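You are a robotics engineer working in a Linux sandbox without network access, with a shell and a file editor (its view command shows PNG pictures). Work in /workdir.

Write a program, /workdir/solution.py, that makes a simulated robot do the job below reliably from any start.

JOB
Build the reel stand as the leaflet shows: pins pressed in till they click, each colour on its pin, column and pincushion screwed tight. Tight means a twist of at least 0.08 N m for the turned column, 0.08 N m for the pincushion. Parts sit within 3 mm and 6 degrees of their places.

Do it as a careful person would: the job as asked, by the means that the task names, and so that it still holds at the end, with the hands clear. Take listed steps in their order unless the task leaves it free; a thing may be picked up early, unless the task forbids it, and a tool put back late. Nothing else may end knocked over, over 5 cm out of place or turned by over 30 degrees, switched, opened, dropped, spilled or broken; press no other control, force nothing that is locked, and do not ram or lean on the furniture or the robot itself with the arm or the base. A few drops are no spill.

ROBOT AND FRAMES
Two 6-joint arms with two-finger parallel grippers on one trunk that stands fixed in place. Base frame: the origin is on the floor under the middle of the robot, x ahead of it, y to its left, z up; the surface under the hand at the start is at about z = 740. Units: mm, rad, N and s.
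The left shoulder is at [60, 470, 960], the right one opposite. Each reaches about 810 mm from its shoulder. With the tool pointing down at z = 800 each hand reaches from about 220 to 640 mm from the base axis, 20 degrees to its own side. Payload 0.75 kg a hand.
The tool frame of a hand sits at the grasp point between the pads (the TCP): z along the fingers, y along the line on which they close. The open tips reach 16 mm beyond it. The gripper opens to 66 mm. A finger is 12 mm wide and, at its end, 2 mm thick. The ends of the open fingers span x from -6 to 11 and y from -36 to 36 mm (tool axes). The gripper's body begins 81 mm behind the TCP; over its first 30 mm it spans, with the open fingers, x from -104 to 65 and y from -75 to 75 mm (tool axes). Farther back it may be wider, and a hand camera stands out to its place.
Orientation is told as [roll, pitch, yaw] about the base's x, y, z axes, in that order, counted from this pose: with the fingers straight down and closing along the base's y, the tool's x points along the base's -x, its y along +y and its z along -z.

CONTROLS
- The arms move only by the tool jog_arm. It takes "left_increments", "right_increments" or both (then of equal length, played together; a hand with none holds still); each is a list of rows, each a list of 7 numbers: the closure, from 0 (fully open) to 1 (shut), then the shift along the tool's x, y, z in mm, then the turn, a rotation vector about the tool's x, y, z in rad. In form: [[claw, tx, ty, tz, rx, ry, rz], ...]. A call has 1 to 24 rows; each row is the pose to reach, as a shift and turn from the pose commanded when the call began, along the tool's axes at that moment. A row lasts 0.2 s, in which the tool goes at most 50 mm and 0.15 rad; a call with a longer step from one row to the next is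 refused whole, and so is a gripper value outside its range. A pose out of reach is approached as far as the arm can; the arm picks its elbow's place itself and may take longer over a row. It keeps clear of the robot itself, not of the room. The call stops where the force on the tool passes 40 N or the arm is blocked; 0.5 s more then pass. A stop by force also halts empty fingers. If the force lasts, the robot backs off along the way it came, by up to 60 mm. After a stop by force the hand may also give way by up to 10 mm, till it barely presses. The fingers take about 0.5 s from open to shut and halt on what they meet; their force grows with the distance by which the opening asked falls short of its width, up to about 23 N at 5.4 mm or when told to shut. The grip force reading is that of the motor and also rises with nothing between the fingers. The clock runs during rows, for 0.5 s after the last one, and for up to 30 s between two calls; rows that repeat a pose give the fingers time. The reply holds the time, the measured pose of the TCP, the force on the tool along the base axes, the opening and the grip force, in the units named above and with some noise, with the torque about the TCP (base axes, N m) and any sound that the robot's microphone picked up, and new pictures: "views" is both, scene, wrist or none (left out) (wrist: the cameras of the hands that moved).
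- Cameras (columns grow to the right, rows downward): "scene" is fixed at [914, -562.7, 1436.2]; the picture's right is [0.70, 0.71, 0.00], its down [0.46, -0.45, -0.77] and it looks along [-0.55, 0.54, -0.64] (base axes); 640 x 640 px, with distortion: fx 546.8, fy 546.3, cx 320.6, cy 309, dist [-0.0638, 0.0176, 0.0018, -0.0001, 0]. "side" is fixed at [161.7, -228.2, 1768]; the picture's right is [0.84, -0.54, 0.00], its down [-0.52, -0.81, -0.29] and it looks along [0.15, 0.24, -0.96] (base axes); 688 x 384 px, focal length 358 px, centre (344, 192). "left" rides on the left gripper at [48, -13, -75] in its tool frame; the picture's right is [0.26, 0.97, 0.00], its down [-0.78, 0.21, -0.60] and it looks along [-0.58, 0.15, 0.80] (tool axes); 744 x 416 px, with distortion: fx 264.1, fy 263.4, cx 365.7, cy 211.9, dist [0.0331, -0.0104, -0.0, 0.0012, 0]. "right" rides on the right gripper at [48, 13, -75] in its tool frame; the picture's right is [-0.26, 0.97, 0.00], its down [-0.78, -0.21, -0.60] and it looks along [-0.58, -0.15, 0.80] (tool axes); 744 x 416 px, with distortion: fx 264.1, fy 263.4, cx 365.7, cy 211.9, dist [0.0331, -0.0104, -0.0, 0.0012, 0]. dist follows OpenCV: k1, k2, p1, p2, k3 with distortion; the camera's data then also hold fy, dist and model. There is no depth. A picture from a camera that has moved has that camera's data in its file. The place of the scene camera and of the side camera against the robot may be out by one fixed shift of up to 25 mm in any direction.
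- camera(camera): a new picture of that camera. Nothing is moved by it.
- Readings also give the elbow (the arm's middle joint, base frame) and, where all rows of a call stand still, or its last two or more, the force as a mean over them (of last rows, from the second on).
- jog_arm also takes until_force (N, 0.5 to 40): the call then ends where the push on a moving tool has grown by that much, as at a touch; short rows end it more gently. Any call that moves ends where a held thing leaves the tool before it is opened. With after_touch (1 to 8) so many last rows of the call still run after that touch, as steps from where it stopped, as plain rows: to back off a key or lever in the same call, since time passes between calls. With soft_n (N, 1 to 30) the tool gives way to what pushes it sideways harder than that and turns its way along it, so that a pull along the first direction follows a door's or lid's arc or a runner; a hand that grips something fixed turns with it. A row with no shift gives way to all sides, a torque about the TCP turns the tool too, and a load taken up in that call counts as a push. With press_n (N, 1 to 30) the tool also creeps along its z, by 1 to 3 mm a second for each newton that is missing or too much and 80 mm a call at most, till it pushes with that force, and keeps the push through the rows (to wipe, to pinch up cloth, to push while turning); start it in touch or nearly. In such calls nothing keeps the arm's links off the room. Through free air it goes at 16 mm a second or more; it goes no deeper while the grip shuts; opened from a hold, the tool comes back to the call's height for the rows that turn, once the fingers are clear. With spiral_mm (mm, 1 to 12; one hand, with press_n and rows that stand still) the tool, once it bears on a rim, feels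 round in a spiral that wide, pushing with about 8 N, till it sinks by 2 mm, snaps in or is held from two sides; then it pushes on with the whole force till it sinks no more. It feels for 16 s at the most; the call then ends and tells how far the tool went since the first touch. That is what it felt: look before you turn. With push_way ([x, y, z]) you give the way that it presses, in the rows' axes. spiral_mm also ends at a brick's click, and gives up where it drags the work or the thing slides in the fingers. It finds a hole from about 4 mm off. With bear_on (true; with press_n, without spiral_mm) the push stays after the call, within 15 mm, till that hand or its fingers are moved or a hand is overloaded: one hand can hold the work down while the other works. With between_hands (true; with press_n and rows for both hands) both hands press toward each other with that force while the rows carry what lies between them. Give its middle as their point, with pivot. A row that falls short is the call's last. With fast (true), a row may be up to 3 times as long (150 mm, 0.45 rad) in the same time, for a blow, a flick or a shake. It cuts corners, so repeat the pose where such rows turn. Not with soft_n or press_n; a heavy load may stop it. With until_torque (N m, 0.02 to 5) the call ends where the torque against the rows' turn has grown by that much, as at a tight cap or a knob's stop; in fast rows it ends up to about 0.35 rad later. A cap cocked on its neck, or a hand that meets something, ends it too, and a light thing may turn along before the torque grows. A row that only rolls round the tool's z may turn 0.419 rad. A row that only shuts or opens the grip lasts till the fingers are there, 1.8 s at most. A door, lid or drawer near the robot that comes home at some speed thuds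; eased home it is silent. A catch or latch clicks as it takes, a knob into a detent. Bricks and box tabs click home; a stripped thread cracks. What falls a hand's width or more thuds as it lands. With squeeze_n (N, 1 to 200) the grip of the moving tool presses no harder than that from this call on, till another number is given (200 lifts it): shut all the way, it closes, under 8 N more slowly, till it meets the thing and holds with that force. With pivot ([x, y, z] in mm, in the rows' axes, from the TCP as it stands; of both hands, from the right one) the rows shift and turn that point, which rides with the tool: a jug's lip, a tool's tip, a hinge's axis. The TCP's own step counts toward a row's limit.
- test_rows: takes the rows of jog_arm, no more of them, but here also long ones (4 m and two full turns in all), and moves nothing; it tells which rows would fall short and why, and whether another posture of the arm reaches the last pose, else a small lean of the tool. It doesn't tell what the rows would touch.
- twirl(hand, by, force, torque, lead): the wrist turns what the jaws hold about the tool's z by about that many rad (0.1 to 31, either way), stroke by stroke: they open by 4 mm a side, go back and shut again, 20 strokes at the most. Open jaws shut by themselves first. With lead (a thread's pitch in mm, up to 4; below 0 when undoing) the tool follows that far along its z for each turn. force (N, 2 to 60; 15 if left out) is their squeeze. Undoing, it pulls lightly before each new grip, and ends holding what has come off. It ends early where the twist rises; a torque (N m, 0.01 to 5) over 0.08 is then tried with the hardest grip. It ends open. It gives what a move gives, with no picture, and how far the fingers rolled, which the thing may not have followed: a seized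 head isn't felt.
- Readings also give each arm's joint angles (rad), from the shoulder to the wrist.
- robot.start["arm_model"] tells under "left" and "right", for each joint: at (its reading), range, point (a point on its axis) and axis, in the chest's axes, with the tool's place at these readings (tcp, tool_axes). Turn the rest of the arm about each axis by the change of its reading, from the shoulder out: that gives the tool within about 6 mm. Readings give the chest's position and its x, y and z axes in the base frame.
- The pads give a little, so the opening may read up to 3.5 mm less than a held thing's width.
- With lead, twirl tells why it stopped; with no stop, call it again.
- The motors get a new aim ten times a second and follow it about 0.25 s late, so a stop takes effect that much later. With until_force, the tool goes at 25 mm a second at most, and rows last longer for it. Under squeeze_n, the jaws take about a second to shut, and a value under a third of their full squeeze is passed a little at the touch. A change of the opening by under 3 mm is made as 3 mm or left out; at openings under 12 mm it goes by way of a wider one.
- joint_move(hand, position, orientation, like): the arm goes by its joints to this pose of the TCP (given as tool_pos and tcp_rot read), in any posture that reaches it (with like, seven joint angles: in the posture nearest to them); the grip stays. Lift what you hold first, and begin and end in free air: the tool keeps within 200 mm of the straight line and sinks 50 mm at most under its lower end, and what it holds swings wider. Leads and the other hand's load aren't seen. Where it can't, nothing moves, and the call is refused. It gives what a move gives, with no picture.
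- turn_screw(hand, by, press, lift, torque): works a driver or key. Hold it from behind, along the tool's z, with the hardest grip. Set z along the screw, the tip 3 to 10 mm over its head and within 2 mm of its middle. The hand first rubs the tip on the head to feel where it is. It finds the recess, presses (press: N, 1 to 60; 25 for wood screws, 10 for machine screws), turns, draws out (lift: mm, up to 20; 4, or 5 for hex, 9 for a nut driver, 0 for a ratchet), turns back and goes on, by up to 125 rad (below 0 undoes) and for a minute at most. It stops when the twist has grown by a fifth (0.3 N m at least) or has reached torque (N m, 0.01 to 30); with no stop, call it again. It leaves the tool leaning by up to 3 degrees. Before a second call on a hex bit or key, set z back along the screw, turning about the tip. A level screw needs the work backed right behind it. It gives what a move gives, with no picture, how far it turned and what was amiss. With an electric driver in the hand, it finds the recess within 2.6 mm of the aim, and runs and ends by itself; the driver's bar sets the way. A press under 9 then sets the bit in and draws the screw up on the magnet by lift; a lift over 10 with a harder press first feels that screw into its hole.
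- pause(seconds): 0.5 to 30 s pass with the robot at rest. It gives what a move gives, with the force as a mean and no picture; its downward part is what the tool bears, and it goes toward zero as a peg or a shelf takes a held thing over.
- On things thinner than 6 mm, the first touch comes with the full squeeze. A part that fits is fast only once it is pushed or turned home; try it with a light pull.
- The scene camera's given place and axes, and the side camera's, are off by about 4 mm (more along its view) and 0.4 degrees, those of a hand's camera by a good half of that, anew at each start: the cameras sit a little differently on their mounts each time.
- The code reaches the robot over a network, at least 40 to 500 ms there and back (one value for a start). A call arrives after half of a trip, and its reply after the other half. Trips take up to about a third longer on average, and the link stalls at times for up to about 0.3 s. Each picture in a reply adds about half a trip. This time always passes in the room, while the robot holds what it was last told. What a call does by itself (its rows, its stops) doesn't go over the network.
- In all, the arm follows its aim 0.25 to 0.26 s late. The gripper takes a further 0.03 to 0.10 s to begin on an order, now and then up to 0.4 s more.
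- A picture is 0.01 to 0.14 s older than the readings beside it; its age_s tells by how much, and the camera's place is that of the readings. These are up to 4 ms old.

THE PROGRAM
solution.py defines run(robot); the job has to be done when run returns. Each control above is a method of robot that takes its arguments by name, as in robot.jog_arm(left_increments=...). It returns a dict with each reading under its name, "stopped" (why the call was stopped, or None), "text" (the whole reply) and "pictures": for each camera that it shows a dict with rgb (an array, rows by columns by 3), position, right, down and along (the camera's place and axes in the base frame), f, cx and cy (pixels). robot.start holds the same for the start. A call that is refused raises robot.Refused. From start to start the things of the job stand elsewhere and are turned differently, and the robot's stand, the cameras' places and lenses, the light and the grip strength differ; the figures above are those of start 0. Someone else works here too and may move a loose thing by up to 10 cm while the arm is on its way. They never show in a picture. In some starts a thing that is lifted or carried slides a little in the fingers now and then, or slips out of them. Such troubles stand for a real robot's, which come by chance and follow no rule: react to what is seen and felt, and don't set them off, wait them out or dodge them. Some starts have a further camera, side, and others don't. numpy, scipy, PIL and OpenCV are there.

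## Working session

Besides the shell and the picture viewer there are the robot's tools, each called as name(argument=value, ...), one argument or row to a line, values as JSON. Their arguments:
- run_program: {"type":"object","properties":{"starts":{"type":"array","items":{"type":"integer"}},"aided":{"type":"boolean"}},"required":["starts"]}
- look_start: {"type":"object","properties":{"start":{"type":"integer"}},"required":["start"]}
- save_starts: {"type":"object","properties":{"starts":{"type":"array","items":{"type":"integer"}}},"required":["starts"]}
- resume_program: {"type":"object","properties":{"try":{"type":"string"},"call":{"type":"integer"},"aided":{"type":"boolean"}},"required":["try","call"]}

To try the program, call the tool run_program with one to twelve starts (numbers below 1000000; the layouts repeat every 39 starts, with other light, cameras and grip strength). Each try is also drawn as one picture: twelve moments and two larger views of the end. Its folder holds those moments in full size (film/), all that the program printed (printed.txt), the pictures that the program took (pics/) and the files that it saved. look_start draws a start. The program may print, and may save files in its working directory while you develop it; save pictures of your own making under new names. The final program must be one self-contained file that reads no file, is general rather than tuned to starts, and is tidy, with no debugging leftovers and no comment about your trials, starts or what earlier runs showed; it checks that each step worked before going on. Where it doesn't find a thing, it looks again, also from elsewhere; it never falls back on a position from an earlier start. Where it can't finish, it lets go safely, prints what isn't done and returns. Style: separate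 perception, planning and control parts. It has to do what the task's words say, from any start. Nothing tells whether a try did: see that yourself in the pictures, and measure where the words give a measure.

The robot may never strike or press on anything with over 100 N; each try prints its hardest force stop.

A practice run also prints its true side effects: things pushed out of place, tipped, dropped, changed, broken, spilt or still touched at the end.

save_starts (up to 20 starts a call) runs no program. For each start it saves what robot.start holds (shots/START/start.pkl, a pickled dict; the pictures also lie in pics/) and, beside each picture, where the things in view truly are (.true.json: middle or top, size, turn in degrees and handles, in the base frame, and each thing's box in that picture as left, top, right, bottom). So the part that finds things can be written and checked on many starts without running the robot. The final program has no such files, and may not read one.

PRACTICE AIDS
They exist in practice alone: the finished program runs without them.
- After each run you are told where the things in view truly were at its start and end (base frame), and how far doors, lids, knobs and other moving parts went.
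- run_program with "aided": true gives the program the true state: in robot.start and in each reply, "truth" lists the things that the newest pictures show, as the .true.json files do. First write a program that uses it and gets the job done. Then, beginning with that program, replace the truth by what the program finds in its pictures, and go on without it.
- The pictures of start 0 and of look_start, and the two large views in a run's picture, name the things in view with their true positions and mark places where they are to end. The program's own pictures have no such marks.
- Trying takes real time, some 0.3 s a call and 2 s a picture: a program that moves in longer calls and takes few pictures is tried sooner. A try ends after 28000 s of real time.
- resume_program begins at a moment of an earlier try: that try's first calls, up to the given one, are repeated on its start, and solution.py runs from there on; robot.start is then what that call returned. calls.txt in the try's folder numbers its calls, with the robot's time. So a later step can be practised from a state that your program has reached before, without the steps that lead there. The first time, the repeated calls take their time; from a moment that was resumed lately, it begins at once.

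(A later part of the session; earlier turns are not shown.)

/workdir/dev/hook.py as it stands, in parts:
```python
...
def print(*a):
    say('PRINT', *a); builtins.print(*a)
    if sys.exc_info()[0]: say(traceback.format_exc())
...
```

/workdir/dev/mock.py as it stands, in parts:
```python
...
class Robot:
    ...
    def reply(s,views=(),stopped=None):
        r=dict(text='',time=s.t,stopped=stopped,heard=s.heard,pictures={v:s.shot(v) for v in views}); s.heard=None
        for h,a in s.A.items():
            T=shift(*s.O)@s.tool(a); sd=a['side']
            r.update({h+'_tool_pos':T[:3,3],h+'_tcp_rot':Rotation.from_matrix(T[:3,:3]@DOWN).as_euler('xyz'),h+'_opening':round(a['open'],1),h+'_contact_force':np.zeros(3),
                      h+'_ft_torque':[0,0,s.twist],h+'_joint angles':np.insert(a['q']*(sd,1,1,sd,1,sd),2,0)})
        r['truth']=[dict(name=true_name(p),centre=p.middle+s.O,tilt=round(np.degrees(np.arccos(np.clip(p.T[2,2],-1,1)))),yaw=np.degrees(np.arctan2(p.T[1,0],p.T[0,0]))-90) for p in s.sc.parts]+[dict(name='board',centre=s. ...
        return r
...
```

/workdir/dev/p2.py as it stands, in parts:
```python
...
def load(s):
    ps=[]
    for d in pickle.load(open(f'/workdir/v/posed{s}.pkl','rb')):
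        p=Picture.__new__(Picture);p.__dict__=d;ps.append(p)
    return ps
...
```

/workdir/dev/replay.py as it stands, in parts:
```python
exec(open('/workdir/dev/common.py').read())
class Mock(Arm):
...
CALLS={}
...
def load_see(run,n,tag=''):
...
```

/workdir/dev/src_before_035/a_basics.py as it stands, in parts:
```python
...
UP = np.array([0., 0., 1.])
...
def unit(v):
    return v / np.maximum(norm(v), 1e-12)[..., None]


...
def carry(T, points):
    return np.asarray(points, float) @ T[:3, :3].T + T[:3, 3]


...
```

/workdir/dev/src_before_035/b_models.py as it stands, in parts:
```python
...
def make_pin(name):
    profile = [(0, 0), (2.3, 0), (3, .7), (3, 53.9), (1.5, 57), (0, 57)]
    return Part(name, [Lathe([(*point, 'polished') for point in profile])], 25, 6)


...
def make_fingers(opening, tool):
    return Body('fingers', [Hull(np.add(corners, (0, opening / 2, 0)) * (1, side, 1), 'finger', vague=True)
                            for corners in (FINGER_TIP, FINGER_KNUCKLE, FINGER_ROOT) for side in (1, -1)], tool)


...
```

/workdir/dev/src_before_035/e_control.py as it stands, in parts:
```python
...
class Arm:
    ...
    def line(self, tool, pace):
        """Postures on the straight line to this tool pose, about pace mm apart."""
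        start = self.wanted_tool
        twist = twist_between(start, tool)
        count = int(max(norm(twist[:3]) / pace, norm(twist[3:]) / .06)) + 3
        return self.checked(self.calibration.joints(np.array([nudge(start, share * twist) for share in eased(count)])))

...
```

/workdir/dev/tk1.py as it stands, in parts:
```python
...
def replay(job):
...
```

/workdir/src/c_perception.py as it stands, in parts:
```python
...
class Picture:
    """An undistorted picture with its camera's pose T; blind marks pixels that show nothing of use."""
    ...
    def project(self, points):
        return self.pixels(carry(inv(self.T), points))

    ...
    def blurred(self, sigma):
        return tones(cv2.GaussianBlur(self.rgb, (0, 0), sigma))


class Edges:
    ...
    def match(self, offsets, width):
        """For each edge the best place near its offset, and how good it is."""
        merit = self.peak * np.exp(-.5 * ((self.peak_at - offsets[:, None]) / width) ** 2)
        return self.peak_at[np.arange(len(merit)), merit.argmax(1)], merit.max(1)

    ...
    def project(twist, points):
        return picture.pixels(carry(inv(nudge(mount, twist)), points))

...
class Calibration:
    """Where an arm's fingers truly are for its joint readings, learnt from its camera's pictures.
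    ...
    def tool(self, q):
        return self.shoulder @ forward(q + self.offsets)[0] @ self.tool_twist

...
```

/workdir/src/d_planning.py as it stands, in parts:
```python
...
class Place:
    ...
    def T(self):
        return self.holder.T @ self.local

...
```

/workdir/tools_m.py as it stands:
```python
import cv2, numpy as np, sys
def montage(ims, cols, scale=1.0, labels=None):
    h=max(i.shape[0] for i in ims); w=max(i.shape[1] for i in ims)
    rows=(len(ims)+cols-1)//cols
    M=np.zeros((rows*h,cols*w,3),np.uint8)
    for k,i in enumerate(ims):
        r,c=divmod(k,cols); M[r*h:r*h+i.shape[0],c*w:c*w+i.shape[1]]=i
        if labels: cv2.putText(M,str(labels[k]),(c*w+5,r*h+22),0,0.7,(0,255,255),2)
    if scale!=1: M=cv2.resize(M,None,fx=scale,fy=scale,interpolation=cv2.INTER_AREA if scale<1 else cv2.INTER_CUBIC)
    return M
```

```bash
cd /workdir; cat dev/common.py | head -20; cat > dev/ps1.py <<'EOF'
exec(open('/workdir/dev/replay.py').read())
import re
rows=[]
for d in sorted(glob.glob('/workdir/runs/0[23]*/dev.log')):
    run=d.split('/')[-2]
    if int(run[:3])<21: continue
    last=None;k=0;errs=[];lu=None
    for l in open(d):
        m=re.match(r'#(\d+) see ',l)
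        if m: last=int(m[1])
        if l.startswith('>> plan_put'): k=0
        m=re.match(r'>> line_up miss\[(.*?)\]',l)
        if m: lu=np.array(m[1].split(),float); errs=[]
        m=re.match(r'#\d+ t\d+ \w+ \w err\[(.*?)\]',l)
        if m: errs.append(np.array(m[1].split(),float))
        m=re.match(r'>> sink pin \d miss\[(.*?)\] entry ([\d.]+)',l)
        if m:
            miss=np.array(m[1].split(),float)
            try: p=pickle.load(open(f'/workdir/runs/{run}/see/{last:04d}.pkl','rb'))
            except Exception as e: continue
            c=Calibration.__new__(Calibration); c.__dict__=p['cal']; T=c.tool(p['q'])
            y=unit(T[:3,1]*(1,1,0)); x=np.cross(y,UP)
            rows.append(dict(run=run,n=last,k=k,miss=miss,entry=float(m[2]),x=x,y=y,pitch=np.degrees(np.arcsin(-T[2,0])),arm=p['name'][0],at=T[:3,3],lu=lu,errs=errs,q=p['q'])); k+=1
pickle.dump(rows,open('/workdir/dev/ps1.pkl','wb'))
print(len(rows))
for e in (8.6,12.):
  for k in range(8):
    r=[a for a in rows if a['k']==k and a['entry']==e]
    if r: print(e,k,len(r),np.mean([a['miss'][2]<4.5 for a in r]).round(2))
EOF
python dev/ps1.py
```

```text
import os
os.environ['OMP_NUM_THREADS']=os.environ['OPENBLAS_NUM_THREADS']='1'
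import sys,pickle,glob,json,time
sys.path.insert(0,'/workdir')
from tools_m import montage
for _f in sorted(glob.glob('/workdir/src/[a-z]_*.py')): exec(compile(open(_f).read(),_f,'exec'))
def angle_between(a,b): return float(np.arctan2(norm(np.cross(a,b)),a@b))
def wrap(a): return (a+np.pi)%(2*np.pi)-np.pi
np.set_printoptions(precision=1,suppress=True,linewidth=170)
def truth(s):
    th={}
    for f in glob.glob(f'/workdir/shots/{s%39}/pics/*.true.json'):
        for t in json.load(open(f))['things']: th[(t['name'],tuple(t['centre']))]=t
    return list(th.values())
def centre(s):
    b=[t for t in truth(s) if 'board' in t['name']][0]['centre'];return np.array([b[0]+45,b[1],746])
RUNS=[('006_start1',1),('006_start4',4),('006_start8',8),('006_start13',13),('007_start3',3),('007_start5',5),('007_start12',12),('007_start22',22),('007_start29',29),('007_start38',38)]
def stream(path):
    out=[]
    with open(path,'rb') as f:
499
8.6 0 270 0.57
8.6 1 117 0.56
8.6 2 52 0.63
8.6 3 19 0.32
8.6 4 13 0.23
8.6 5 10 0.3
8.6 6 7 0.29
8.6 7 5 0.2
12.0 0 2 0.5
12.0 1 1 0.0
12.0 2 1 0.0
12.0 3 1 1.0
```

```bash
cd /workdir; cat > dev/ps2.py <<'EOF'
import pickle,numpy as np,cv2
np.set_printoptions(precision=2,suppress=True,linewidth=170)
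rows=[r for r in pickle.load(open('/workdir/dev/ps1.pkl','rb')) if r['entry']==8.6]
im=np.full((900,1350,3),255,np.uint8)
def dot(i,j,p,c):
    cv2.circle(im,(int(225+450*i+60*p[0]),int(225+450*j-60*p[1])),3,c,-1)
for i in range(3):
  for j in range(2):
    for r in (1,2): cv2.circle(im,(225+450*i,225+450*j),60*r,(180,180,180))
    cv2.line(im,(450*i,225+450*j),(450*i+450,225+450*j),(180,180,180)); cv2.line(im,(225+450*i,450*j),(225+450*i,450*j+450),(180,180,180))
for r in rows:
    ok=r['miss'][2]<4.5
    # position at the entry: commanded offset + err at the crossing step
    base=r['miss'][:2]-r['errs'][-2][:2] if len(r['errs'])>1 else r['miss'][:2]
    k=int((r['lu'][2]-8.6)//3)
    p=base+r['errs'][min(k,len(r['errs'])-1)][:2] if ok else r['miss'][:2]
    loc=lambda p:(p@r['x'][:2],p@r['y'][:2])
    r['p']=loc(p); r['ok']=ok
    j=0 if r['arm']=='l' else 1
    if ok: dot(1,j,loc(r['miss'][:2]),(0,160,0))
    dot(0,j,loc(p),(0,160,0) if ok else (0,0,255))
    if r['k']==0: dot(2,j,loc(p),(0,160,0) if ok else (0,0,255))
cv2.imwrite('/workdir/v/a.png',im)
for arm in 'lr':
  for lo,hi in ((-50,5),(5,15),(15,25),(25,32),(32,90)):
    r=[a for a in rows if a['arm']==arm and lo<=a['pitch']<hi]
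    if not r: continue
    m=np.array([(a['miss'][:2]@a['x'][:2],a['miss'][:2]@a['y'][:2]) for a in r if a['ok']])
    print(arm,lo,hi,len(r),'first',np.mean([a['ok'] for a in r if a['k']==0]).round(2),'all',np.mean([a['ok'] for a in r]).round(2),'hole at',m.mean(0),m.std(0),'p std',np.array([a['p'] for a in r if a['k']==0]).std(0))
d=np.array([np.hypot(*a['p']) for a in rows if a['k']==0]); ok=np.array([a['ok'] for a in rows if a['k']==0])
for lo in np.arange(0,2.5,.25): 
    k=(d>=lo)&(d<lo+.25); print(lo,k.sum(),ok[k].mean().round(2) if k.any() else '')
print(rows[0]['x'],rows[0]['y'],rows[0]['at'])
EOF
python dev/ps2.py
```

```text
l -50 5 9 first 0.5 all 0.44 hole at [-0.34 -0.18] [0.49 0.46] p std [0.34 0.32]
l 5 15 44 first 0.23 all 0.18 hole at [-1.03 -0.6 ] [1.66 2.12] p std [0.71 0.4 ]
l 15 25 114 first 0.49 all 0.54 hole at [-0.19 -0.09] [0.5 0.3] p std [1.12 0.89]
l 25 32 111 first 0.47 all 0.58 hole at [-0.16 -0.07] [0.47 0.24] p std [0.88 0.9 ]
l 32 90 80 first 0.44 all 0.4 hole at [0.14 0.01] [0.63 0.22] p std [0.99 1.  ]
r -50 5 14 first 0.78 all 0.71 hole at [ 0.23 -0.19] [0.42 0.3 ] p std [1.02 1.49]
r 5 15 45 first 0.79 all 0.78 hole at [ 0.18 -0.23] [0.61 0.26] p std [1.32 1.17]
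r 15 25 27 first 0.91 all 0.93 hole at [ 0.29 -0.2 ] [0.39 0.29] p std [1.21 1.18]
r 25 32 23 first 0.8 all 0.61 hole at [ 0.33 -0.03] [0.44 0.31] p std [0.94 1.2 ]
r 32 90 26 first 0.36 all 0.46 hole at [-0.32  0.16] [0.43 0.47] p std [1.02 1.05]
0.0 10 0.3
0.25 28 0.32
0.5 40 0.22
0.75 36 0.42
1.0 26 0.69
1.25 26 0.62
1.5 22 0.73
1.75 29 0.79
2.0 18 0.72
2.25 9 0.89
[ 1.    0.01 -0.  ] [-0.01  1.   -0.  ] [ 46.2  -44.5   64.15]
```

View /workdir/v/a.png

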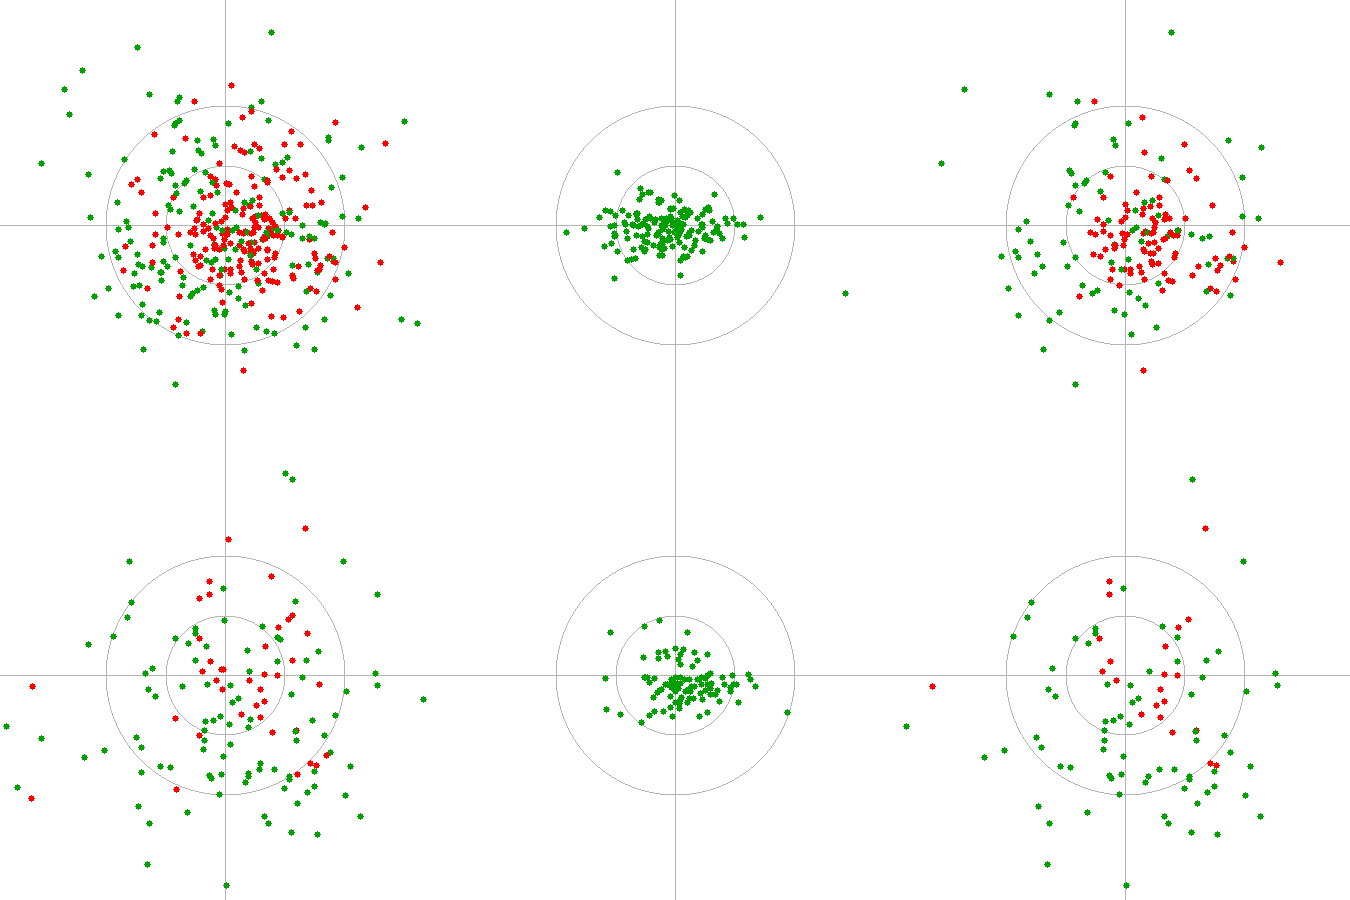

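```bash
cd /workdir; grep -l spiral_mm dev/*.py | head; cat > dev/hp1.py <<'EOF'
exec(open('/workdir/dev/replay.py').read())
import re
out=[]
for d in sorted(glob.glob('/workdir/runs/0[23]*/dev.log')):
    run=d.split('/')[-2]
    if int(run[:3])<21: continue
    touched=False; lines=open(d).read().split('\n')
    for i,l in enumerate(lines):
        if l.startswith('>> sink pin'): touched=True
        m=re.match(r'#(\d+) see .*held err\[(.*?)\] tilt (\d+)/(\d+)',l)
        if m:
            n=int(m[1])
            try: p=pickle.load(open(f'/workdir/runs/{run}/see/{n:04d}.pkl','rb'))
            except Exception: continue
            if p['load'] and p['load'].startswith('pin '):
                err=np.array(m[2].split(),float)
                out.append(dict(run=run,n=n,touched=touched,err=err,tilt=int(m[3]),true=int(m[4]),refit=lines[i+1] if lines[i+1].startswith('REFIT') else ''))
        if ' see ' in l: touched=False
pickle.dump(out,open('/workdir/dev/hp1.pkl','wb'))
print(len(out))
for o in out:
    if abs(o['err'][2])>1.3 or abs(o['tilt']-o['true'])>2 or o['refit']: print(o['run'],o['n'],'T' if o['touched'] else ' ',o['err'],o['tilt'],o['true'],re.sub(' +',' ',o['refit'][22:]).split('yaw')[0])
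EOF
python dev/hp1.py | cut -c1-170
```

```text
dev/x1.py
1272
021_start197 124   [ 0.6 -0.6  1.4] 0 1 
021_start198 36   [-0.5 -0.4 -2.2] 0 1  d[ 0. -0. 1.4] [0.1 0.1 0. ] err[-0.4 -0.5 -0.7] tilt 0/1 
021_start198 102 T [ 0.3 -0.5  0.2] 0 4  d[-0.7 1.1 0.3] [ 2.4 1.5 -0. ] err[ 0.4 -0.7 0.5] tilt 3/4 
021_start198 117   [ 0.1  0.2 -0.9] 0 3  d[ 0. -0. 2.7] [-0. -0. 0.] err[0.1 0.2 1.8] tilt 0/3 
021_start198 119   [-0.4  0.3  1.6] 0 2 
021_start198 125 T [-0.5  0.   1.1] 1 8 
021_start198 126   [-0.3 -0.   1. ] 0 7  d[-0. 0. 2.4] [-0.3 -0.1 -0. ] err[-0.4 0.1 3.5] tilt 0/7 
021_start199 27   [ 1.  -0.7  3.2] 0 1 
021_start199 58   [ 0.1  0.1 -0.9] 0 0  d[ 0. -0. 1.4] [0. 0. 0.] err[0.1 0.1 0.5] tilt 0/0 
021_start199 113   [-0.8 -0.1 -1.1] 0 0  d[0.1 0. 1. ] [ 0.1 -0.1 0. ] err[-0.7 -0.1 -0. ] tilt 0/0 
021_start199 159   [ 0.3  0.2 -1.2] 0 0  d[ 0. -0. 1.3] [ 0.1 0.1 -0. ] err[0.4 0.1 0.1] tilt 0/0 
021_start200 65   [-0.3 -0.2 -1.5] 0 1  d[ 0. -0. 1.6] [ 0. 0. -0.] err[-0.3 -0.2 0. ] tilt 0/1 
021_start200 154   [ 0.1  0.3 -1.9] 1 0  d[ 0. -0. 1.3] [-0. -0. 0.] err[ 0.1 0.3 -0.6] tilt 1/0 
021_start202 20   [-0.8  0.9  0.2] 0 4 
021_start202 21   [0.1 0.8 0.6] 1 4 
021_start202 22   [-0.4  0.8  1.1] 0 4 
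021_start202 36   [ 0.2 -0.  -0.7] 0 0  d[ 0. -0. 1.7] [-0.1 -0. -0. ] err[ 0.2 -0. 1. ] tilt 0/0 
021_start207 76   [-0.1 -0.1  2.1] 0 1 
021_start207 111 T [-0.3  0.   0.3] 1 1  d[ 0.3 -0.7 1.1] [-1.2 -0.8 -0. ] err[-0.3 -0.1 1.4] tilt 1/1 
021_start207 117 T [ 0.2 -0.1  1.3] 0 3  d[ 0.2 -0.5 0.8] [-0.6 -0.5 -0. ] err[ 0.2 -0.3 2. ] tilt 1/3 
021_start207 118   [-0.1  0.1  1.9] 0 4 
021_start215 97   [ 0.4 -0.3 -1.3] 0 0  d[ 0. -0. 1.3] [-0. -0. -0.] err[ 0.4 -0.4 0.1] tilt 0/0 
021_start221 39   [-0.   0.4 -1.2] 0 0  d[ 0.1 -0. 1.5] [ 0. 0. -0.] err[0. 0.4 0.3] tilt 0/0 
021_start221 94   [ 0.6  0.4 -1.3] 0 1  d[ 0.1 -0. 1.6] [-0. -0.1 0. ] err[0.6 0.3 0.2] tilt 0/1 
021_start221 139   [-0.1  0.8 -1. ] 0 0  d[ 0. -0. 1.2] [ 0.1 0.1 -0. ] err[-0.1 0.7 0.2] tilt 0/0 
021_start221 149 T [-0.3  0.6 -0.3] 0 4  d[-0. 0. 1.1] [-0.1 -0.1 0. ] err[-0.4 0.6 0.8] tilt 0/4 
021_start221 150   [-0.   0.5  0.9] 0 3 
021_start221 156 T [-0.1 -0.1  1.2] 0 8 
021_start221 157   [-0.6  0.3  1.3] 0 7 
021_start233 55   [-0.1 -0.  -1.7] 0 0  d[0. 0. 1.7] [0.1 0.1 0. ] err[-0. -0.1 -0. ] tilt 0/0 
022_start247 106   [-0.3 -0.1 -0.8] 1 1  d[ 0. -0. 1.2] [ 0.1 0.1 -0. ] err[-0.2 -0.2 0.4] tilt 1/1 
022_start250 39   [ 0.   0.  -0.8] 0 1  d[ 0. -0. 1.5] [ 0. 0. -0.] err[0.1 0. 0.7] tilt 0/1 
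022_start250 95 T [-0.   0.1 -0.3] 0 3 
022_start250 96   [-0.6  0.5  0.1] 0 3 
022_start250 99 T [-0.3 -0.3 -0.4] 0 3 
022_start250 100   [-0.6  0.1 -0.5] 0 3 
022_start250 102 T [-0.4  0.1 -0.5] 0 3 
022_start250 103   [-0.3 -0.3 -0.7] 0 3 
022_start250 106 T [-0.1 -0.4  0.2] 0 3 
022_start250 107   [ 0.2 -0.1 -0. ] 0 3 
022_start250 155   [ 0.7  0.7 -1.4] 1 3  d[ 0. -0.1 -0.9] [0.2 0.1 0. ] err[ 0.8 0.6 -2.3] tilt 1/3 
022_start250 156   [ 0.7  1.  -1.7] 0 3 
022_start250 157   [ 0.9  0.2 -2.3] 0 4 
022_start252 81   [-0.2  0.4 -1.7] 0 0  d[ 0. -0. 1.3] [ 0.1 0. -0. ] err[-0.1 0.4 -0.4] tilt 0/0 
022_start252 135   [ 0.4 -0.3 -1.3] 0 0  d[ 0. -0.1 1.2] [0.1 0.1 0. ] err[ 0.5 -0.4 -0.1] tilt 0/0 
022_start257 52   [ 0.  -0.1 -1.9] 0 0  d[-0. 0. 1.4] [0.1 0. 0. ] err[ 0. -0.1 -0.4] tilt 0/0 
022_start257 166 T [-0.7  0.2  0.1] 1 1  d[ 0.5 -1. 0.9] [-2.1 -1.3 0. ] err[-0.8 0.2 1. ] tilt 2/1 
022_start257 173 T [-0.2  0.7  1.6] 0 2 
022_start257 177   [-0.6  0.1  1.7] 0 1 
022_start258 38   [ 0.3 -0.6 -0.9] 0 1  d[-0. 0. 1.8] [-0.1 -0. -0. ] err[ 0.3 -0.5 1. ] tilt 0/1 
022_start258 39   [ 0.3 -0.1  1.6] 0 2 
022_start258 148 T [-0.6  0.1  0.2] 0 1  d[ 0.4 -0.4 1.1] [-0.5 -0.7 -0. ] err[-0.6 -0.1 1.3] tilt 1/1 
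022_start259 21   [ 1.  -0.5  3.3] 0 0 
022_start259 27 T [-0.5  0.5 -0.3] 0 3 
022_start259 28   [-0.6  0.4  0.2] 0 3 
022_start259 34 T [-0.4  0.8 -0.4] 0 3 
022_start259 35   [0.  0.6 0.2] 0 3 
022_start259 54   [ 0.4 -0.1 -2. ] 0 1  d[-0. -0. 1.6] [0. 0. 0.] err[ 0.4 -0.1 -0.3] tilt 0/1 
022_start259 105   [-0.2  1.1 -1.4] 0 0  d[0.1 0. 1.4] [0.1 0. 0. ] err[-0.1 1.1 -0. ] tilt 0/0 
022_start259 156   [-0.2 -0.  -1.2] 0 1  d[-0. -0. 1.6] [ 0. 0. -0.] err[-0.2 -0. 0.4] tilt 0/1 
022_start262 57   [-0.4  0.1 -1.5] 0 0  d[ 0. -0. 1.5] [ 0. 0. -0.] err[-0.4 0. -0. ] tilt 0/0 
022_start264 41   [ 0.1 -0.5 -1.2] 0 0  d[ 0.1 -0. 1.3] [0.1 0. 0. ] err[ 0.1 -0.5 0.1] tilt 0/0 
022_start264 86   [ 0.6  0.4 -1.2] 0 0  d[0.1 0. 1.1] [ 0.1 0. -0. ] err[ 0.7 0.4 -0.1] tilt 0/0 
022_start264 151   [-0.1 -0.3 -0.9] 0 0  d[ 0. -0. 1.5] [0.1 0. 0. ] err[-0.1 -0.3 0.6] tilt 0/0 
022_start266 110   [ 0.1  0.5 -1.1] 0 1  d[ 0. -0. 1.5] [-0. -0. 0.] err[0.1 0.5 0.4] tilt 0/1 
022_start268 125   [-0.5  0.9  0. ] 0 0  d[-0. 0. 0.6] [ 0.1 -0. -0. ] err[-0.6 0.9 0.6] tilt 0/0 
025_start273 39   [-0.7  0.6 -0.4] 0 2  d[-0. -0. 0.6] [0. 0. 0.] err[-0.7 0.6 0.2] tilt 0/2 
025_start302 26 T [-0.5  1.1  0.3] 0 3  d[ 0.3 -0.4 1.5] [-0.4 -0.6 -0. ] err[-0.5 0.9 1.7] tilt 1/3 
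025_start302 27   [-0.6 -0.1  1. ] 0 3 
025_start302 33 T [0.1 0.7 1.9] 0 4 
025_start302 34   [0.2 0.6 1.4] 0 4 
026_start273 37   [ 0.4 -0.1 -1.4] 0 0  d[ 0. -0. 1.3] [0. 0. 0.] err[ 0.4 -0.2 -0.1] tilt 0/0 
026_start273 129   [-0.2 -0.3  1.5] 0 2 
026_start273 135 T [-0.1 -0.1  0. ] 0 3 
026_start273 136   [-0.7  0.3  0.6] 0 2  d[-0. -0. 0.8] [0. 0. 0.] err[-0.7 0.3 1.4] tilt 0/2 
026_start273 150   [ 0.4 -0.4 -1.4] 0 0  d[ 0. -0. 1.5] [-0. -0. 0.] err[ 0.4 -0.3 0.2] tilt 0/0 
026_start284 47   [ 0.4  0.2 -1.2] 0 1  d[ 0. -0. 1.5] [0. 0. 0.] err[0.4 0.1 0.3] tilt 0/1 
026_start284 118 T [-0.1  0.1 -0.2] 0 3 
026_start284 119   [-0.8 -0.1 -0.4] 0 3 
026_start302 26 T [-0.   0.7 -0.3] 0 2  d[ 0.3 -0.3 0.9] [-0.2 -0.4 -0. ] err[0.1 0.5 0.6] tilt 0/2 
026_start302 32 T [-0.2  0.4  1.2] 0 4  d[ 0.5 -0.6 1.2] [-1. -1.2 -0. ] err[-0.2 0.3 2.4] tilt 1/4 
026_start302 33   [-0.7 -0.3  2.4] 0 5 
026_start302 36 T [-0.2  0.3  2.1] 0 7 
026_start302 37   [-0.8  0.1  2.3] 0 7 
026_start302 43 T [-0.6  0.3  1.6] 0 8  d[-0. -0. 0.9] [ 0.2 -0.1 -0. ] err[-0.7 0.1 2.5] tilt 0/8 
026_start302 44   [-0.2 -0.   3.2] 0 8 
026_start302 46 T [-0.4  0.2  2.9] 0 9 
026_start302 47   [-0.3 -0.2  2.9] 0 8 
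026_start302 53 T [-1.   1.3  2.8] 0 18 
026_start302 54   [-0.4  0.8  2.4] 0 17  d[ 0. -0. 3.] [ 0.1 -0.1 -0. ] err[-0.5 0.8 5.4] tilt 0/17 
026_start302 56 T [-0.5  0.6  6. ] 0 20 
026_start302 57   [-0.8  0.5  6.1] 0 20 
026_start302 63 T [-1.2  1.1  5.8] 1 35 
026_start302 66   [0.1 2.2 5.5] 0 34 
026_start302 67   [0.1 1.9 6.5] 0 34 
026_start302 72 T [-0.6  2.2  5.2] 0 34 
026_start302 73   [-0.1  2.7  5.3] 0 34 
026_start302 76 T [-0.7  2.   5.9] 1 35 
026_start302 77   [-0.5  2.6  6. ] 0 34 
026_start302 80 T [-0.8  2.2  6. ] 0 36 
026_start302 81   [-0.5  2.4  5.8] 0 36 
026_start302 85 T [-0.7  2.8  6. ] 1 38 
026_start302 86   [-0.2  2.6  5.4] 0 38 
026_start302 92 T [-0.3  2.6  5.8] 0 38 
026_start302 93   [-0.2  2.8  6.3] 0 38 
026_start302 100 T [0.1 2.3 6.1] 0 38 
026_start302 101   [-0.1  2.5  5.3] 0 38 
026_start302 104 T [-0.8  2.9  6. ] 0 38 
026_start302 105   [-0.2  3.   5.8] 0 38 
026_start302 112 T [-0.8  1.8  6.1] 0 38 
026_start302 115   [-2.4 -0.9  5.7] 0 38 
026_start302 116   [-2.7 -0.6  5.5] 0 38 
026_start302 120 T [-2.9 -1.   5.8] 0 39 
026_start302 121   [-2.5 -0.6  5.9] 0 38 
026_start302 158   [ 0.5  0.5 -0.7] 1 1  d[0. 0. 1.] [ 0.1 0. -0. ] err[0.5 0.4 0.4] tilt 1/1 
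026_start304 38   [-0.4 -0.2 -1.3] 1 1  d[ 0. -0. 1.6] [ 0. 0. -0.] err[-0.4 -0.3 0.2] tilt 0/1 
026_start304 75 T [-0.   0.7  0. ] 0 3 
026_start304 76   [-0.7 -0.   0.4] 0 4 
026_start304 92   [-1.1 -0.   1.1] 0 4  d[-0. -0. -1.1] [-0.2 0. 0. ] err[-1.1 0.1 0. ] tilt 0/4 
026_start304 93   [-0.3 -0.4  0.4] 1 4 
026_start304 94   [-3.7 -3.6  8. ] 0 11  d[-0. 0.1 -5.2] [ 0. -0. 0.] err[-3.7 -3.5 2.8] tilt 0/11 
026_start304 97 T [-3.2 -3.3  3.1] 0 11  d[-0.8 -0.7 -0.9] [-1.4 1.4 -0. ] err[-3.3 -3.2 2.2] tilt 2/11 
026_start304 98   [-3.3 -3.3  2. ] 0 9 
026_start304 214   [-0.3 -0.2 -1.3] 1 1  d[ 0. -0. 1.6] [0. 0. 0.] err[-0.3 -0.2 0.3] tilt 0/1 
029_start250 31   [-0.2  0.2  0.2] 0 2  d[-0. -0. 0.8] [0. 0. 0.] err[-0.2 0.2 1. ] tilt 0/2 
029_start250 48   [ 0.8  0.8 -1.1] 0 3 
029_start250 49   [ 1.   0.5 -1.1] 0 3 
030_start250 46   [-0.1 -0.4 -0.8] 0 1  d[ 0. -0. 1.6] [0.1 0. 0. ] err[-0. -0.4 0.9] tilt 0/1 
030_start250 94 T [-0.6 -0.  -0.4] 0 3 
030_start250 109 T [-0.6  0.3 -0.5] 0 3 
030_start250 114 T [-0.5 -0.4  0.3] 0 3 
030_start250 115   [-0.2 -0.5 -0.5] 0 3 
030_start259 45   [-0.2 -0.4 -1.7] 0 1  d[0. 0. 1.9] [ 0. -0. 0.] err[-0.2 -0.4 0.1] tilt 0/1 
030_start304 48   [ 0.2 -0.  -0.7] 1 0  d[ 0.1 -0. 1.5] [ 0. 0. -0.] err[ 0.3 -0.1 0.7] tilt 1/0 
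030_start304 56   [-0.   0.6  1.2] 0 0  d[ 0. 0. -1.1] [ 0. -0. 0.] err[-0. 0.6 0.1] tilt 0/0 
032_start221 30   [-0.4  0.5  1.7] 0 0 
032_start221 37   [ 0.  -0.2  1.6] 0 0  d[ 0.1 -0. -1.5] [-0. -0.1 -0. ] err[ 0. -0.2 0. ] tilt 0/0 
032_start221 54   [ 0.6  0.6 -0.7] 0 1  d[ 0.1 -0. 1.2] [0.1 0.1 0. ] err[0.7 0.5 0.5] tilt 0/1 
032_start221 119   [ 0.5  0.3 -1.4] 0 0  d[ 0.1 -0. 1.2] [-0. -0.1 -0. ] err[ 0.5 0.3 -0.2] tilt 0/0 
032_start221 172   [-0.1  0.2 -1.1] 0 1  d[ 0. -0. 0.9] [ 0.1 0.1 -0. ] err[ 0. 0.1 -0.2] tilt 0/1 
032_start259 35   [-0.3  0.3 -1.3] 0 0  d[0. 0. 1.6] [ 0. -0. 0.] err[-0.3 0.3 0.3] tilt 0/0 
032_start259 97   [ 0.1  0.6 -1.7] 1 0  d[ 0.1 -0. 1.2] [0. 0. 0.] err[ 0.2 0.6 -0.5] tilt 0/0 
032_start259 169   [-0.1  0.9 -1.7] 1 1  d[ 0.1 -0. 1.3] [ 0.1 0.1 -0. ] err[-0. 0.9 -0.5] tilt 1/1 
032_start259 238   [ 0.6 -0.  -1.5] 0 0  d[0. 0. 1.3] [0.1 0. 0. ] err[ 0.6 -0.1 -0.2] tilt 0/0 
032_start302 41   [ 0.2 -0.3 -1.9] 0 0  d[-0. 0.1 1.4] [ 0. 0. -0.] err[ 0.2 -0.2 -0.5] tilt 0/0 
032_start302 112 T [ 0.3 -0.  -0.7] 0 1  d[ 0.5 -0.9 -0. ] [-2. -1.1 0. ] err[ 0.3 0.1 -0.7] tilt 2/1 
032_start302 113   [-0.7  0.2 -0.6] 0 3 
032_start304 51   [ 0.2  0.4 -0.9] 1 0  d[ 0. -0. 1.4] [0.1 0. 0. ] err[0.3 0.3 0.6] tilt 0/0 
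032_start304 113   [-0.6  0.6 -1.7] 0 0  d[ 0.1 -0. 1.2] [-0. -0. -0.] err[-0.5 0.5 -0.5] tilt 0/0 
032_start304 176   [-0.7  0.3 -1.4] 0 1  d[-0. 0. 1.7] [0. 0. 0.] err[-0.7 0.3 0.3] tilt 0/1 
034_start198 37   [ 0.2 -0.3 -0.9] 0 2  d[ 0. -0. 1.9] [-0. -0. -0.] err[ 0.2 -0.3 1. ] tilt 0/2 
034_start198 151   [-0.5  0.8 -0.5] 0 1  d[ 0. -0.1 0.6] [-0. -0. 0.] err[-0.5 0.8 0.2] tilt 0/1 
034_start198 161   [-0.3  0.9  0.7] 0 3 
034_start198 176   [ 0.  -0.1 -1.3] 0 2  d[ 0. -0. 2.2] [ 0. 0. -0.] err[ 0.1 -0.1 0.9] tilt 0/2 
034_start198 177   [-0.2  0.4  1.6] 0 3 
034_start198 178   [-0.3  0.2  1.8] 0 2 
034_start259 40   [ 0.2 -0.4 -0.8] 0 1  d[0. 0. 1.7] [ 0. -0. 0.] err[ 0.2 -0.4 0.9] tilt 0/1 
034_start259 96   [ 0.7  1.3 -1.8] 0 0  d[ 0.1 -0. 1.2] [-0. 0. 0.] err[ 0.7 1.3 -0.6] tilt 0/0 
034_start259 174   [ 0.   0.1 -1.3] 0 0  d[0. 0. 1.5] [ 0.1 0. -0. ] err[0.1 0.1 0.2] tilt 0/0 
034_start304 29 T [0.6 0.2 0.6] 0 0  d[ 0.3 -0.6 -0.1] [-1.3 -0.8 0. ] err[0.5 0.2 0.5] tilt 1/0 
034_start304 48   [ 0.2  0.3 -0.9] 0 1  d[ 0. -0. 1.8] [-0. 0. 0.] err[0.2 0.3 0.9] tilt 0/1 
034_start304 105 T [0.3 0.5 0.4] 0 4  d[-0.8 0.8 -0.1] [ 2. 1.9 -0. ] err[0.4 0.3 0.3] tilt 3/4 
034_start304 111 T [-0.3  0.3 -0. ] 0 3 
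034_start304 112   [-0.1 -0.1 -0.1] 0 3 
034_start304 118 T [ 0.1 -0.1 -0.5] 0 3 
034_start304 119   [-0.1 -0.2 -0.7] 0 3 
034_start304 196   [-0.1  0.2 -1. ] 1 0  d[ 0. -0. 1.3] [0.1 0. 0. ] err[-0.1 0.2 0.2] tilt 1/0 
034_start306 39   [ 0.  -0.5 -1.9] 0 0  d[ 0.1 -0. 1.4] [ 0. -0. -0.] err[ 0.1 -0.6 -0.6] tilt 0/0 
034_start306 97   [-0.3  0.8 -1.6] 0 0  d[0.1 0.1 1.2] [0.1 0. 0. ] err[-0.3 0.8 -0.3] tilt 0/0 
034_start306 144   [ 0.   0.7 -1.9] 0 0  d[ 0.1 -0. 1. ] [0.2 0.1 0. ] err[ 0.1 0.6 -0.8] tilt 0/0 
034_start310 43   [ 0.4 -0.4 -1.3] 0 0  d[ 0. -0. 1.3] [ 0.1 0.1 -0. ] err[ 0.5 -0.5 0. ] tilt 0/0 
034_start310 44   [1.  1.4 2.6] 0 1 
034_start310 113 T [-0.4  0.3  0.3] 0 4  d[-0.6 0.9 0.1] [ 2.2 1.3 -0. ] err[-0.3 0.1 0.3] tilt 3/4 
034_start310 128   [ 0.5  0.6 -1.4] 0 0  d[ 0. -0. 0.9] [0. 0. 0.] err[ 0.5 0.5 -0.5] tilt 0/0 
034_start311 42   [-0.3  0.5 -1.3] 0 0  d[ 0. -0. 1.5] [0.1 0.1 0. ] err[-0.2 0.4 0.1] tilt 0/0 
034_start313 43   [-0.2  0.3 -1.5] 0 0  d[ 0. -0. 1.1] [-0. -0. -0.] err[-0.1 0.3 -0.4] tilt 0/0 
034_start313 112   [ 0.8  0.8 -1.1] 1 0  d[ 0. -0.1 0.4] [0.2 0.1 0. ] err[ 0.9 0.6 -0.7] tilt 1/0 
034_start317 41   [ 0.5 -0.1 -0.8] 0 0  d[ 0. -0.1 1.2] [0.1 0.1 0. ] err[ 0.6 -0.2 0.4] tilt 0/0 
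034_start317 112   [ 0.6  0.5 -1.1] 1 0  d[ 0. -0. 1.2] [ 0.1 0.1 -0. ] err[0.7 0.4 0.1] tilt 1/0 
034_start318 20   [-0.1  0.2 -0.1] 0 0  d[ 0. -0. 0.5] [-0. -0. -0.] err[-0.1 0.1 0.5] tilt 0/0 
034_start318 28 T [-0.2 -0.2  0.4] 0 0  d[ 0.5 -0.6 0.1] [-1.1 -1.1 0. ] err[-0.2 -0.2 0.4] tilt 1/0 
034_start318 29   [-1.   0.2  1.4] 0 2 
034_start318 35 T [-0.8  0.5  0.9] 1 3  d[-0.4 0.3 0. ] [ 0.9 0.9 -0. ] err[-0.7 0.4 1. ] tilt 2/3 
034_start318 52   [ 0.  -0.4 -1.3] 1 0  d[ 0. -0. 1.4] [0. 0. 0.] err[ 0. -0.5 0.1] tilt 1/0 
034_start318 112   [-0.4 -0.1  0.6] 1 1  d[-0. -0.1 -0.8] [-0.1 0. 0. ] err[-0.5 -0.2 -0.2] tilt 1/1 
034_start318 138   [ 0.1  0.1 -0.9] 0 0  d[ 0. -0. 1.4] [ 0. 0. -0.] err[0.2 0.1 0.4] tilt 0/0 
034_start320 59   [-0.1  0.5  0.7] 0 1  d[-0. 0. 0.8] [ 0.1 -0. 0. ] err[-0.2 0.5 1.5] tilt 0/1 
034_start321 34   [-0.2  0.1  0. ] 0 2  d[-0. 0. 0.7] [ 0. 0. -0.] err[-0.2 0.1 0.7] tilt 0/2 
034_start321 52 T [-0.2  0.2  0.8] 0 3 
034_start321 53   [-0.8  0.5  0.5] 0 3 
034_start321 67   [-0.5 -0.4 -1.3] 0 0  d[ 0. -0. 1.6] [ 0. 0. -0.] err[-0.4 -0.4 0.3] tilt 0/0 
034_start321 175   [0.2 0.2 0.3] 0 1  d[ 0. -0. 0.8] [-0. -0. 0.] err[0.2 0.2 1.1] tilt 0/1 
036_start327 43   [ 0.6  0.  -1.2] 0 0  d[ 0. -0. 1.2] [ 0.1 0.1 -0. ] err[ 0.6 -0. -0. ] tilt 0/0 
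036_start327 153 T [-0.6  0.3 -0.1] 0 0  d[ 0.9 -0.7 -0.2] [-1.8 -1.9 -0. ] err[-0.7 0.5 -0.4] tilt 3/0 
036_start327 156   [-0.5  0.2  0.1] 1 4 
036_start327 157   [0.2 0.2 0. ] 0 3 
036_start328 60   [ 0.6 -0.1 -1.4] 1 0  d[ 0. -0. 1.5] [0.1 0.1 0. ] err[ 0.6 -0.1 0.1] tilt 1/0 
036_start328 139   [-0.6 -0.4 -1.1] 1 0  d[ 0. -0. 1.4] [-0. 0. 0.] err[-0.6 -0.4 0.3] tilt 1/0 
```

```bash
cd /workdir; cat > dev/hp2.py <<'EOF'
exec(open('/workdir/dev/replay.py').read())
# cut strips round held pins; keep them with the camera in the fingers' frame
out=[]
for o in pickle.load(open('/workdir/dev/hp1.pkl','rb')):
    try: sc,a,free=load_see(o['run'],o['n'])
    except Exception as e: continue
    p=Picture(a.reply['pictures'][a.name]); tool=a.calibration.tool(a.q)
    p.T=a.calibration.mount
    uv=p.project(carry(a.in_hand,[(0,0,0),(0,0,57)])); c=uv.mean(0).round().astype(int)
    x0,y0=c[0]-60,max(c[1]-140,0)
    out.append(dict(o,rgb=np.clip(p.rgb[y0:y0+280,x0:x0+120]+.5,0,255).astype(np.uint8),f=p.f,centre=p.centre-(x0,y0),mount=a.calibration.mount,in_hand=a.in_hand,tool=tool,arm=a.name,opening=a.opening))
    CALLS.clear() if len(CALLS)>2 else None
pickle.dump(out,open('/workdir/dev/hp2.pkl','wb')); print(len(out))
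EOF
time python dev/hp2.py; cat > dev/hpc.py <<'EOF'
exec(open('/workdir/dev/common.py').read())
D=pickle.load(open('/workdir/dev/hp2.pkl','rb'))
def pic(o):
    p=Picture.__new__(Picture); p.f,p.centre,p.rgb=o['f'],o['centre'],o['rgb'].astype(np.float32); p.size=np.array(p.rgb.shape[1::-1]); p.T=o['tool']@o['mount']
    p.blind=np.zeros(p.rgb.shape[:2],bool); p.smooth=p.blurred(.7); p.fingers=make_fingers(o['opening']+1.2,o['tool']); return p
def show(o,Ts,z=2,label=''):
    p=pic(o); im=cv2.resize(np.clip(p.rgb*1.3,0,255).astype(np.uint8)[...,::-1],None,fx=z,fy=z,interpolation=cv2.INTER_CUBIC)
    pin=make_pin('p')
    for T,c in zip(Ts,((0,255,0),(255,0,255),(255,255,0))):
        uv=p.project(carry(T,pin.skin)); ax=p.project(carry(T,[(0,0,0),(0,0,57)])); d=unit(ax[1]-ax[0]); n=d[::-1]*(1,-1)
        for t in ((uv-ax[0])@d).min(),((uv-ax[0])@d).max():
            for s in (-1,1):
                a,b=(ax[0]+d*t+n*s*13)*z+(z-1)/2,(ax[0]+d*t+n*s*20)*z+(z-1)/2
                cv2.line(im,tuple((a*16).astype(int)),tuple((b*16).astype(int)),c,1,cv2.LINE_AA,4)
    im=im[30*z:250*z,25*z:95*z].copy(); cv2.putText(im,label,(2,12),0,.4,(0,255,255),1); return im
def sheet(ims,path,cols=10):
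    ims=[cv2.copyMakeBorder(i,0,max(j.shape[0] for j in ims)-i.shape[0],0,0,0) for i in ims]
    while len(ims)%cols: ims.append(0*ims[0])
    cv2.imwrite(path,np.vstack([np.hstack(ims[i:i+cols]) for i in range(0,len(ims),cols)]))
EOF
cat > dev/hp3.py <<'EOF'
exec(open('/workdir/dev/hpc.py').read())
r=np.random.default_rng(0).choice(len(D),30,replace=False)
sheet([show(D[i],[D[i]['tool']@D[i]['in_hand']],label=f"{i} {D[i]['tilt']}/{D[i]['true']} {D[i]['err'][2]}") for i in r],'/workdir/v/a.png')
EOF
python dev/hp3.py
```

```text
1272
real	1m18.510s
user	1m8.793s
sys	0m1.953s
```

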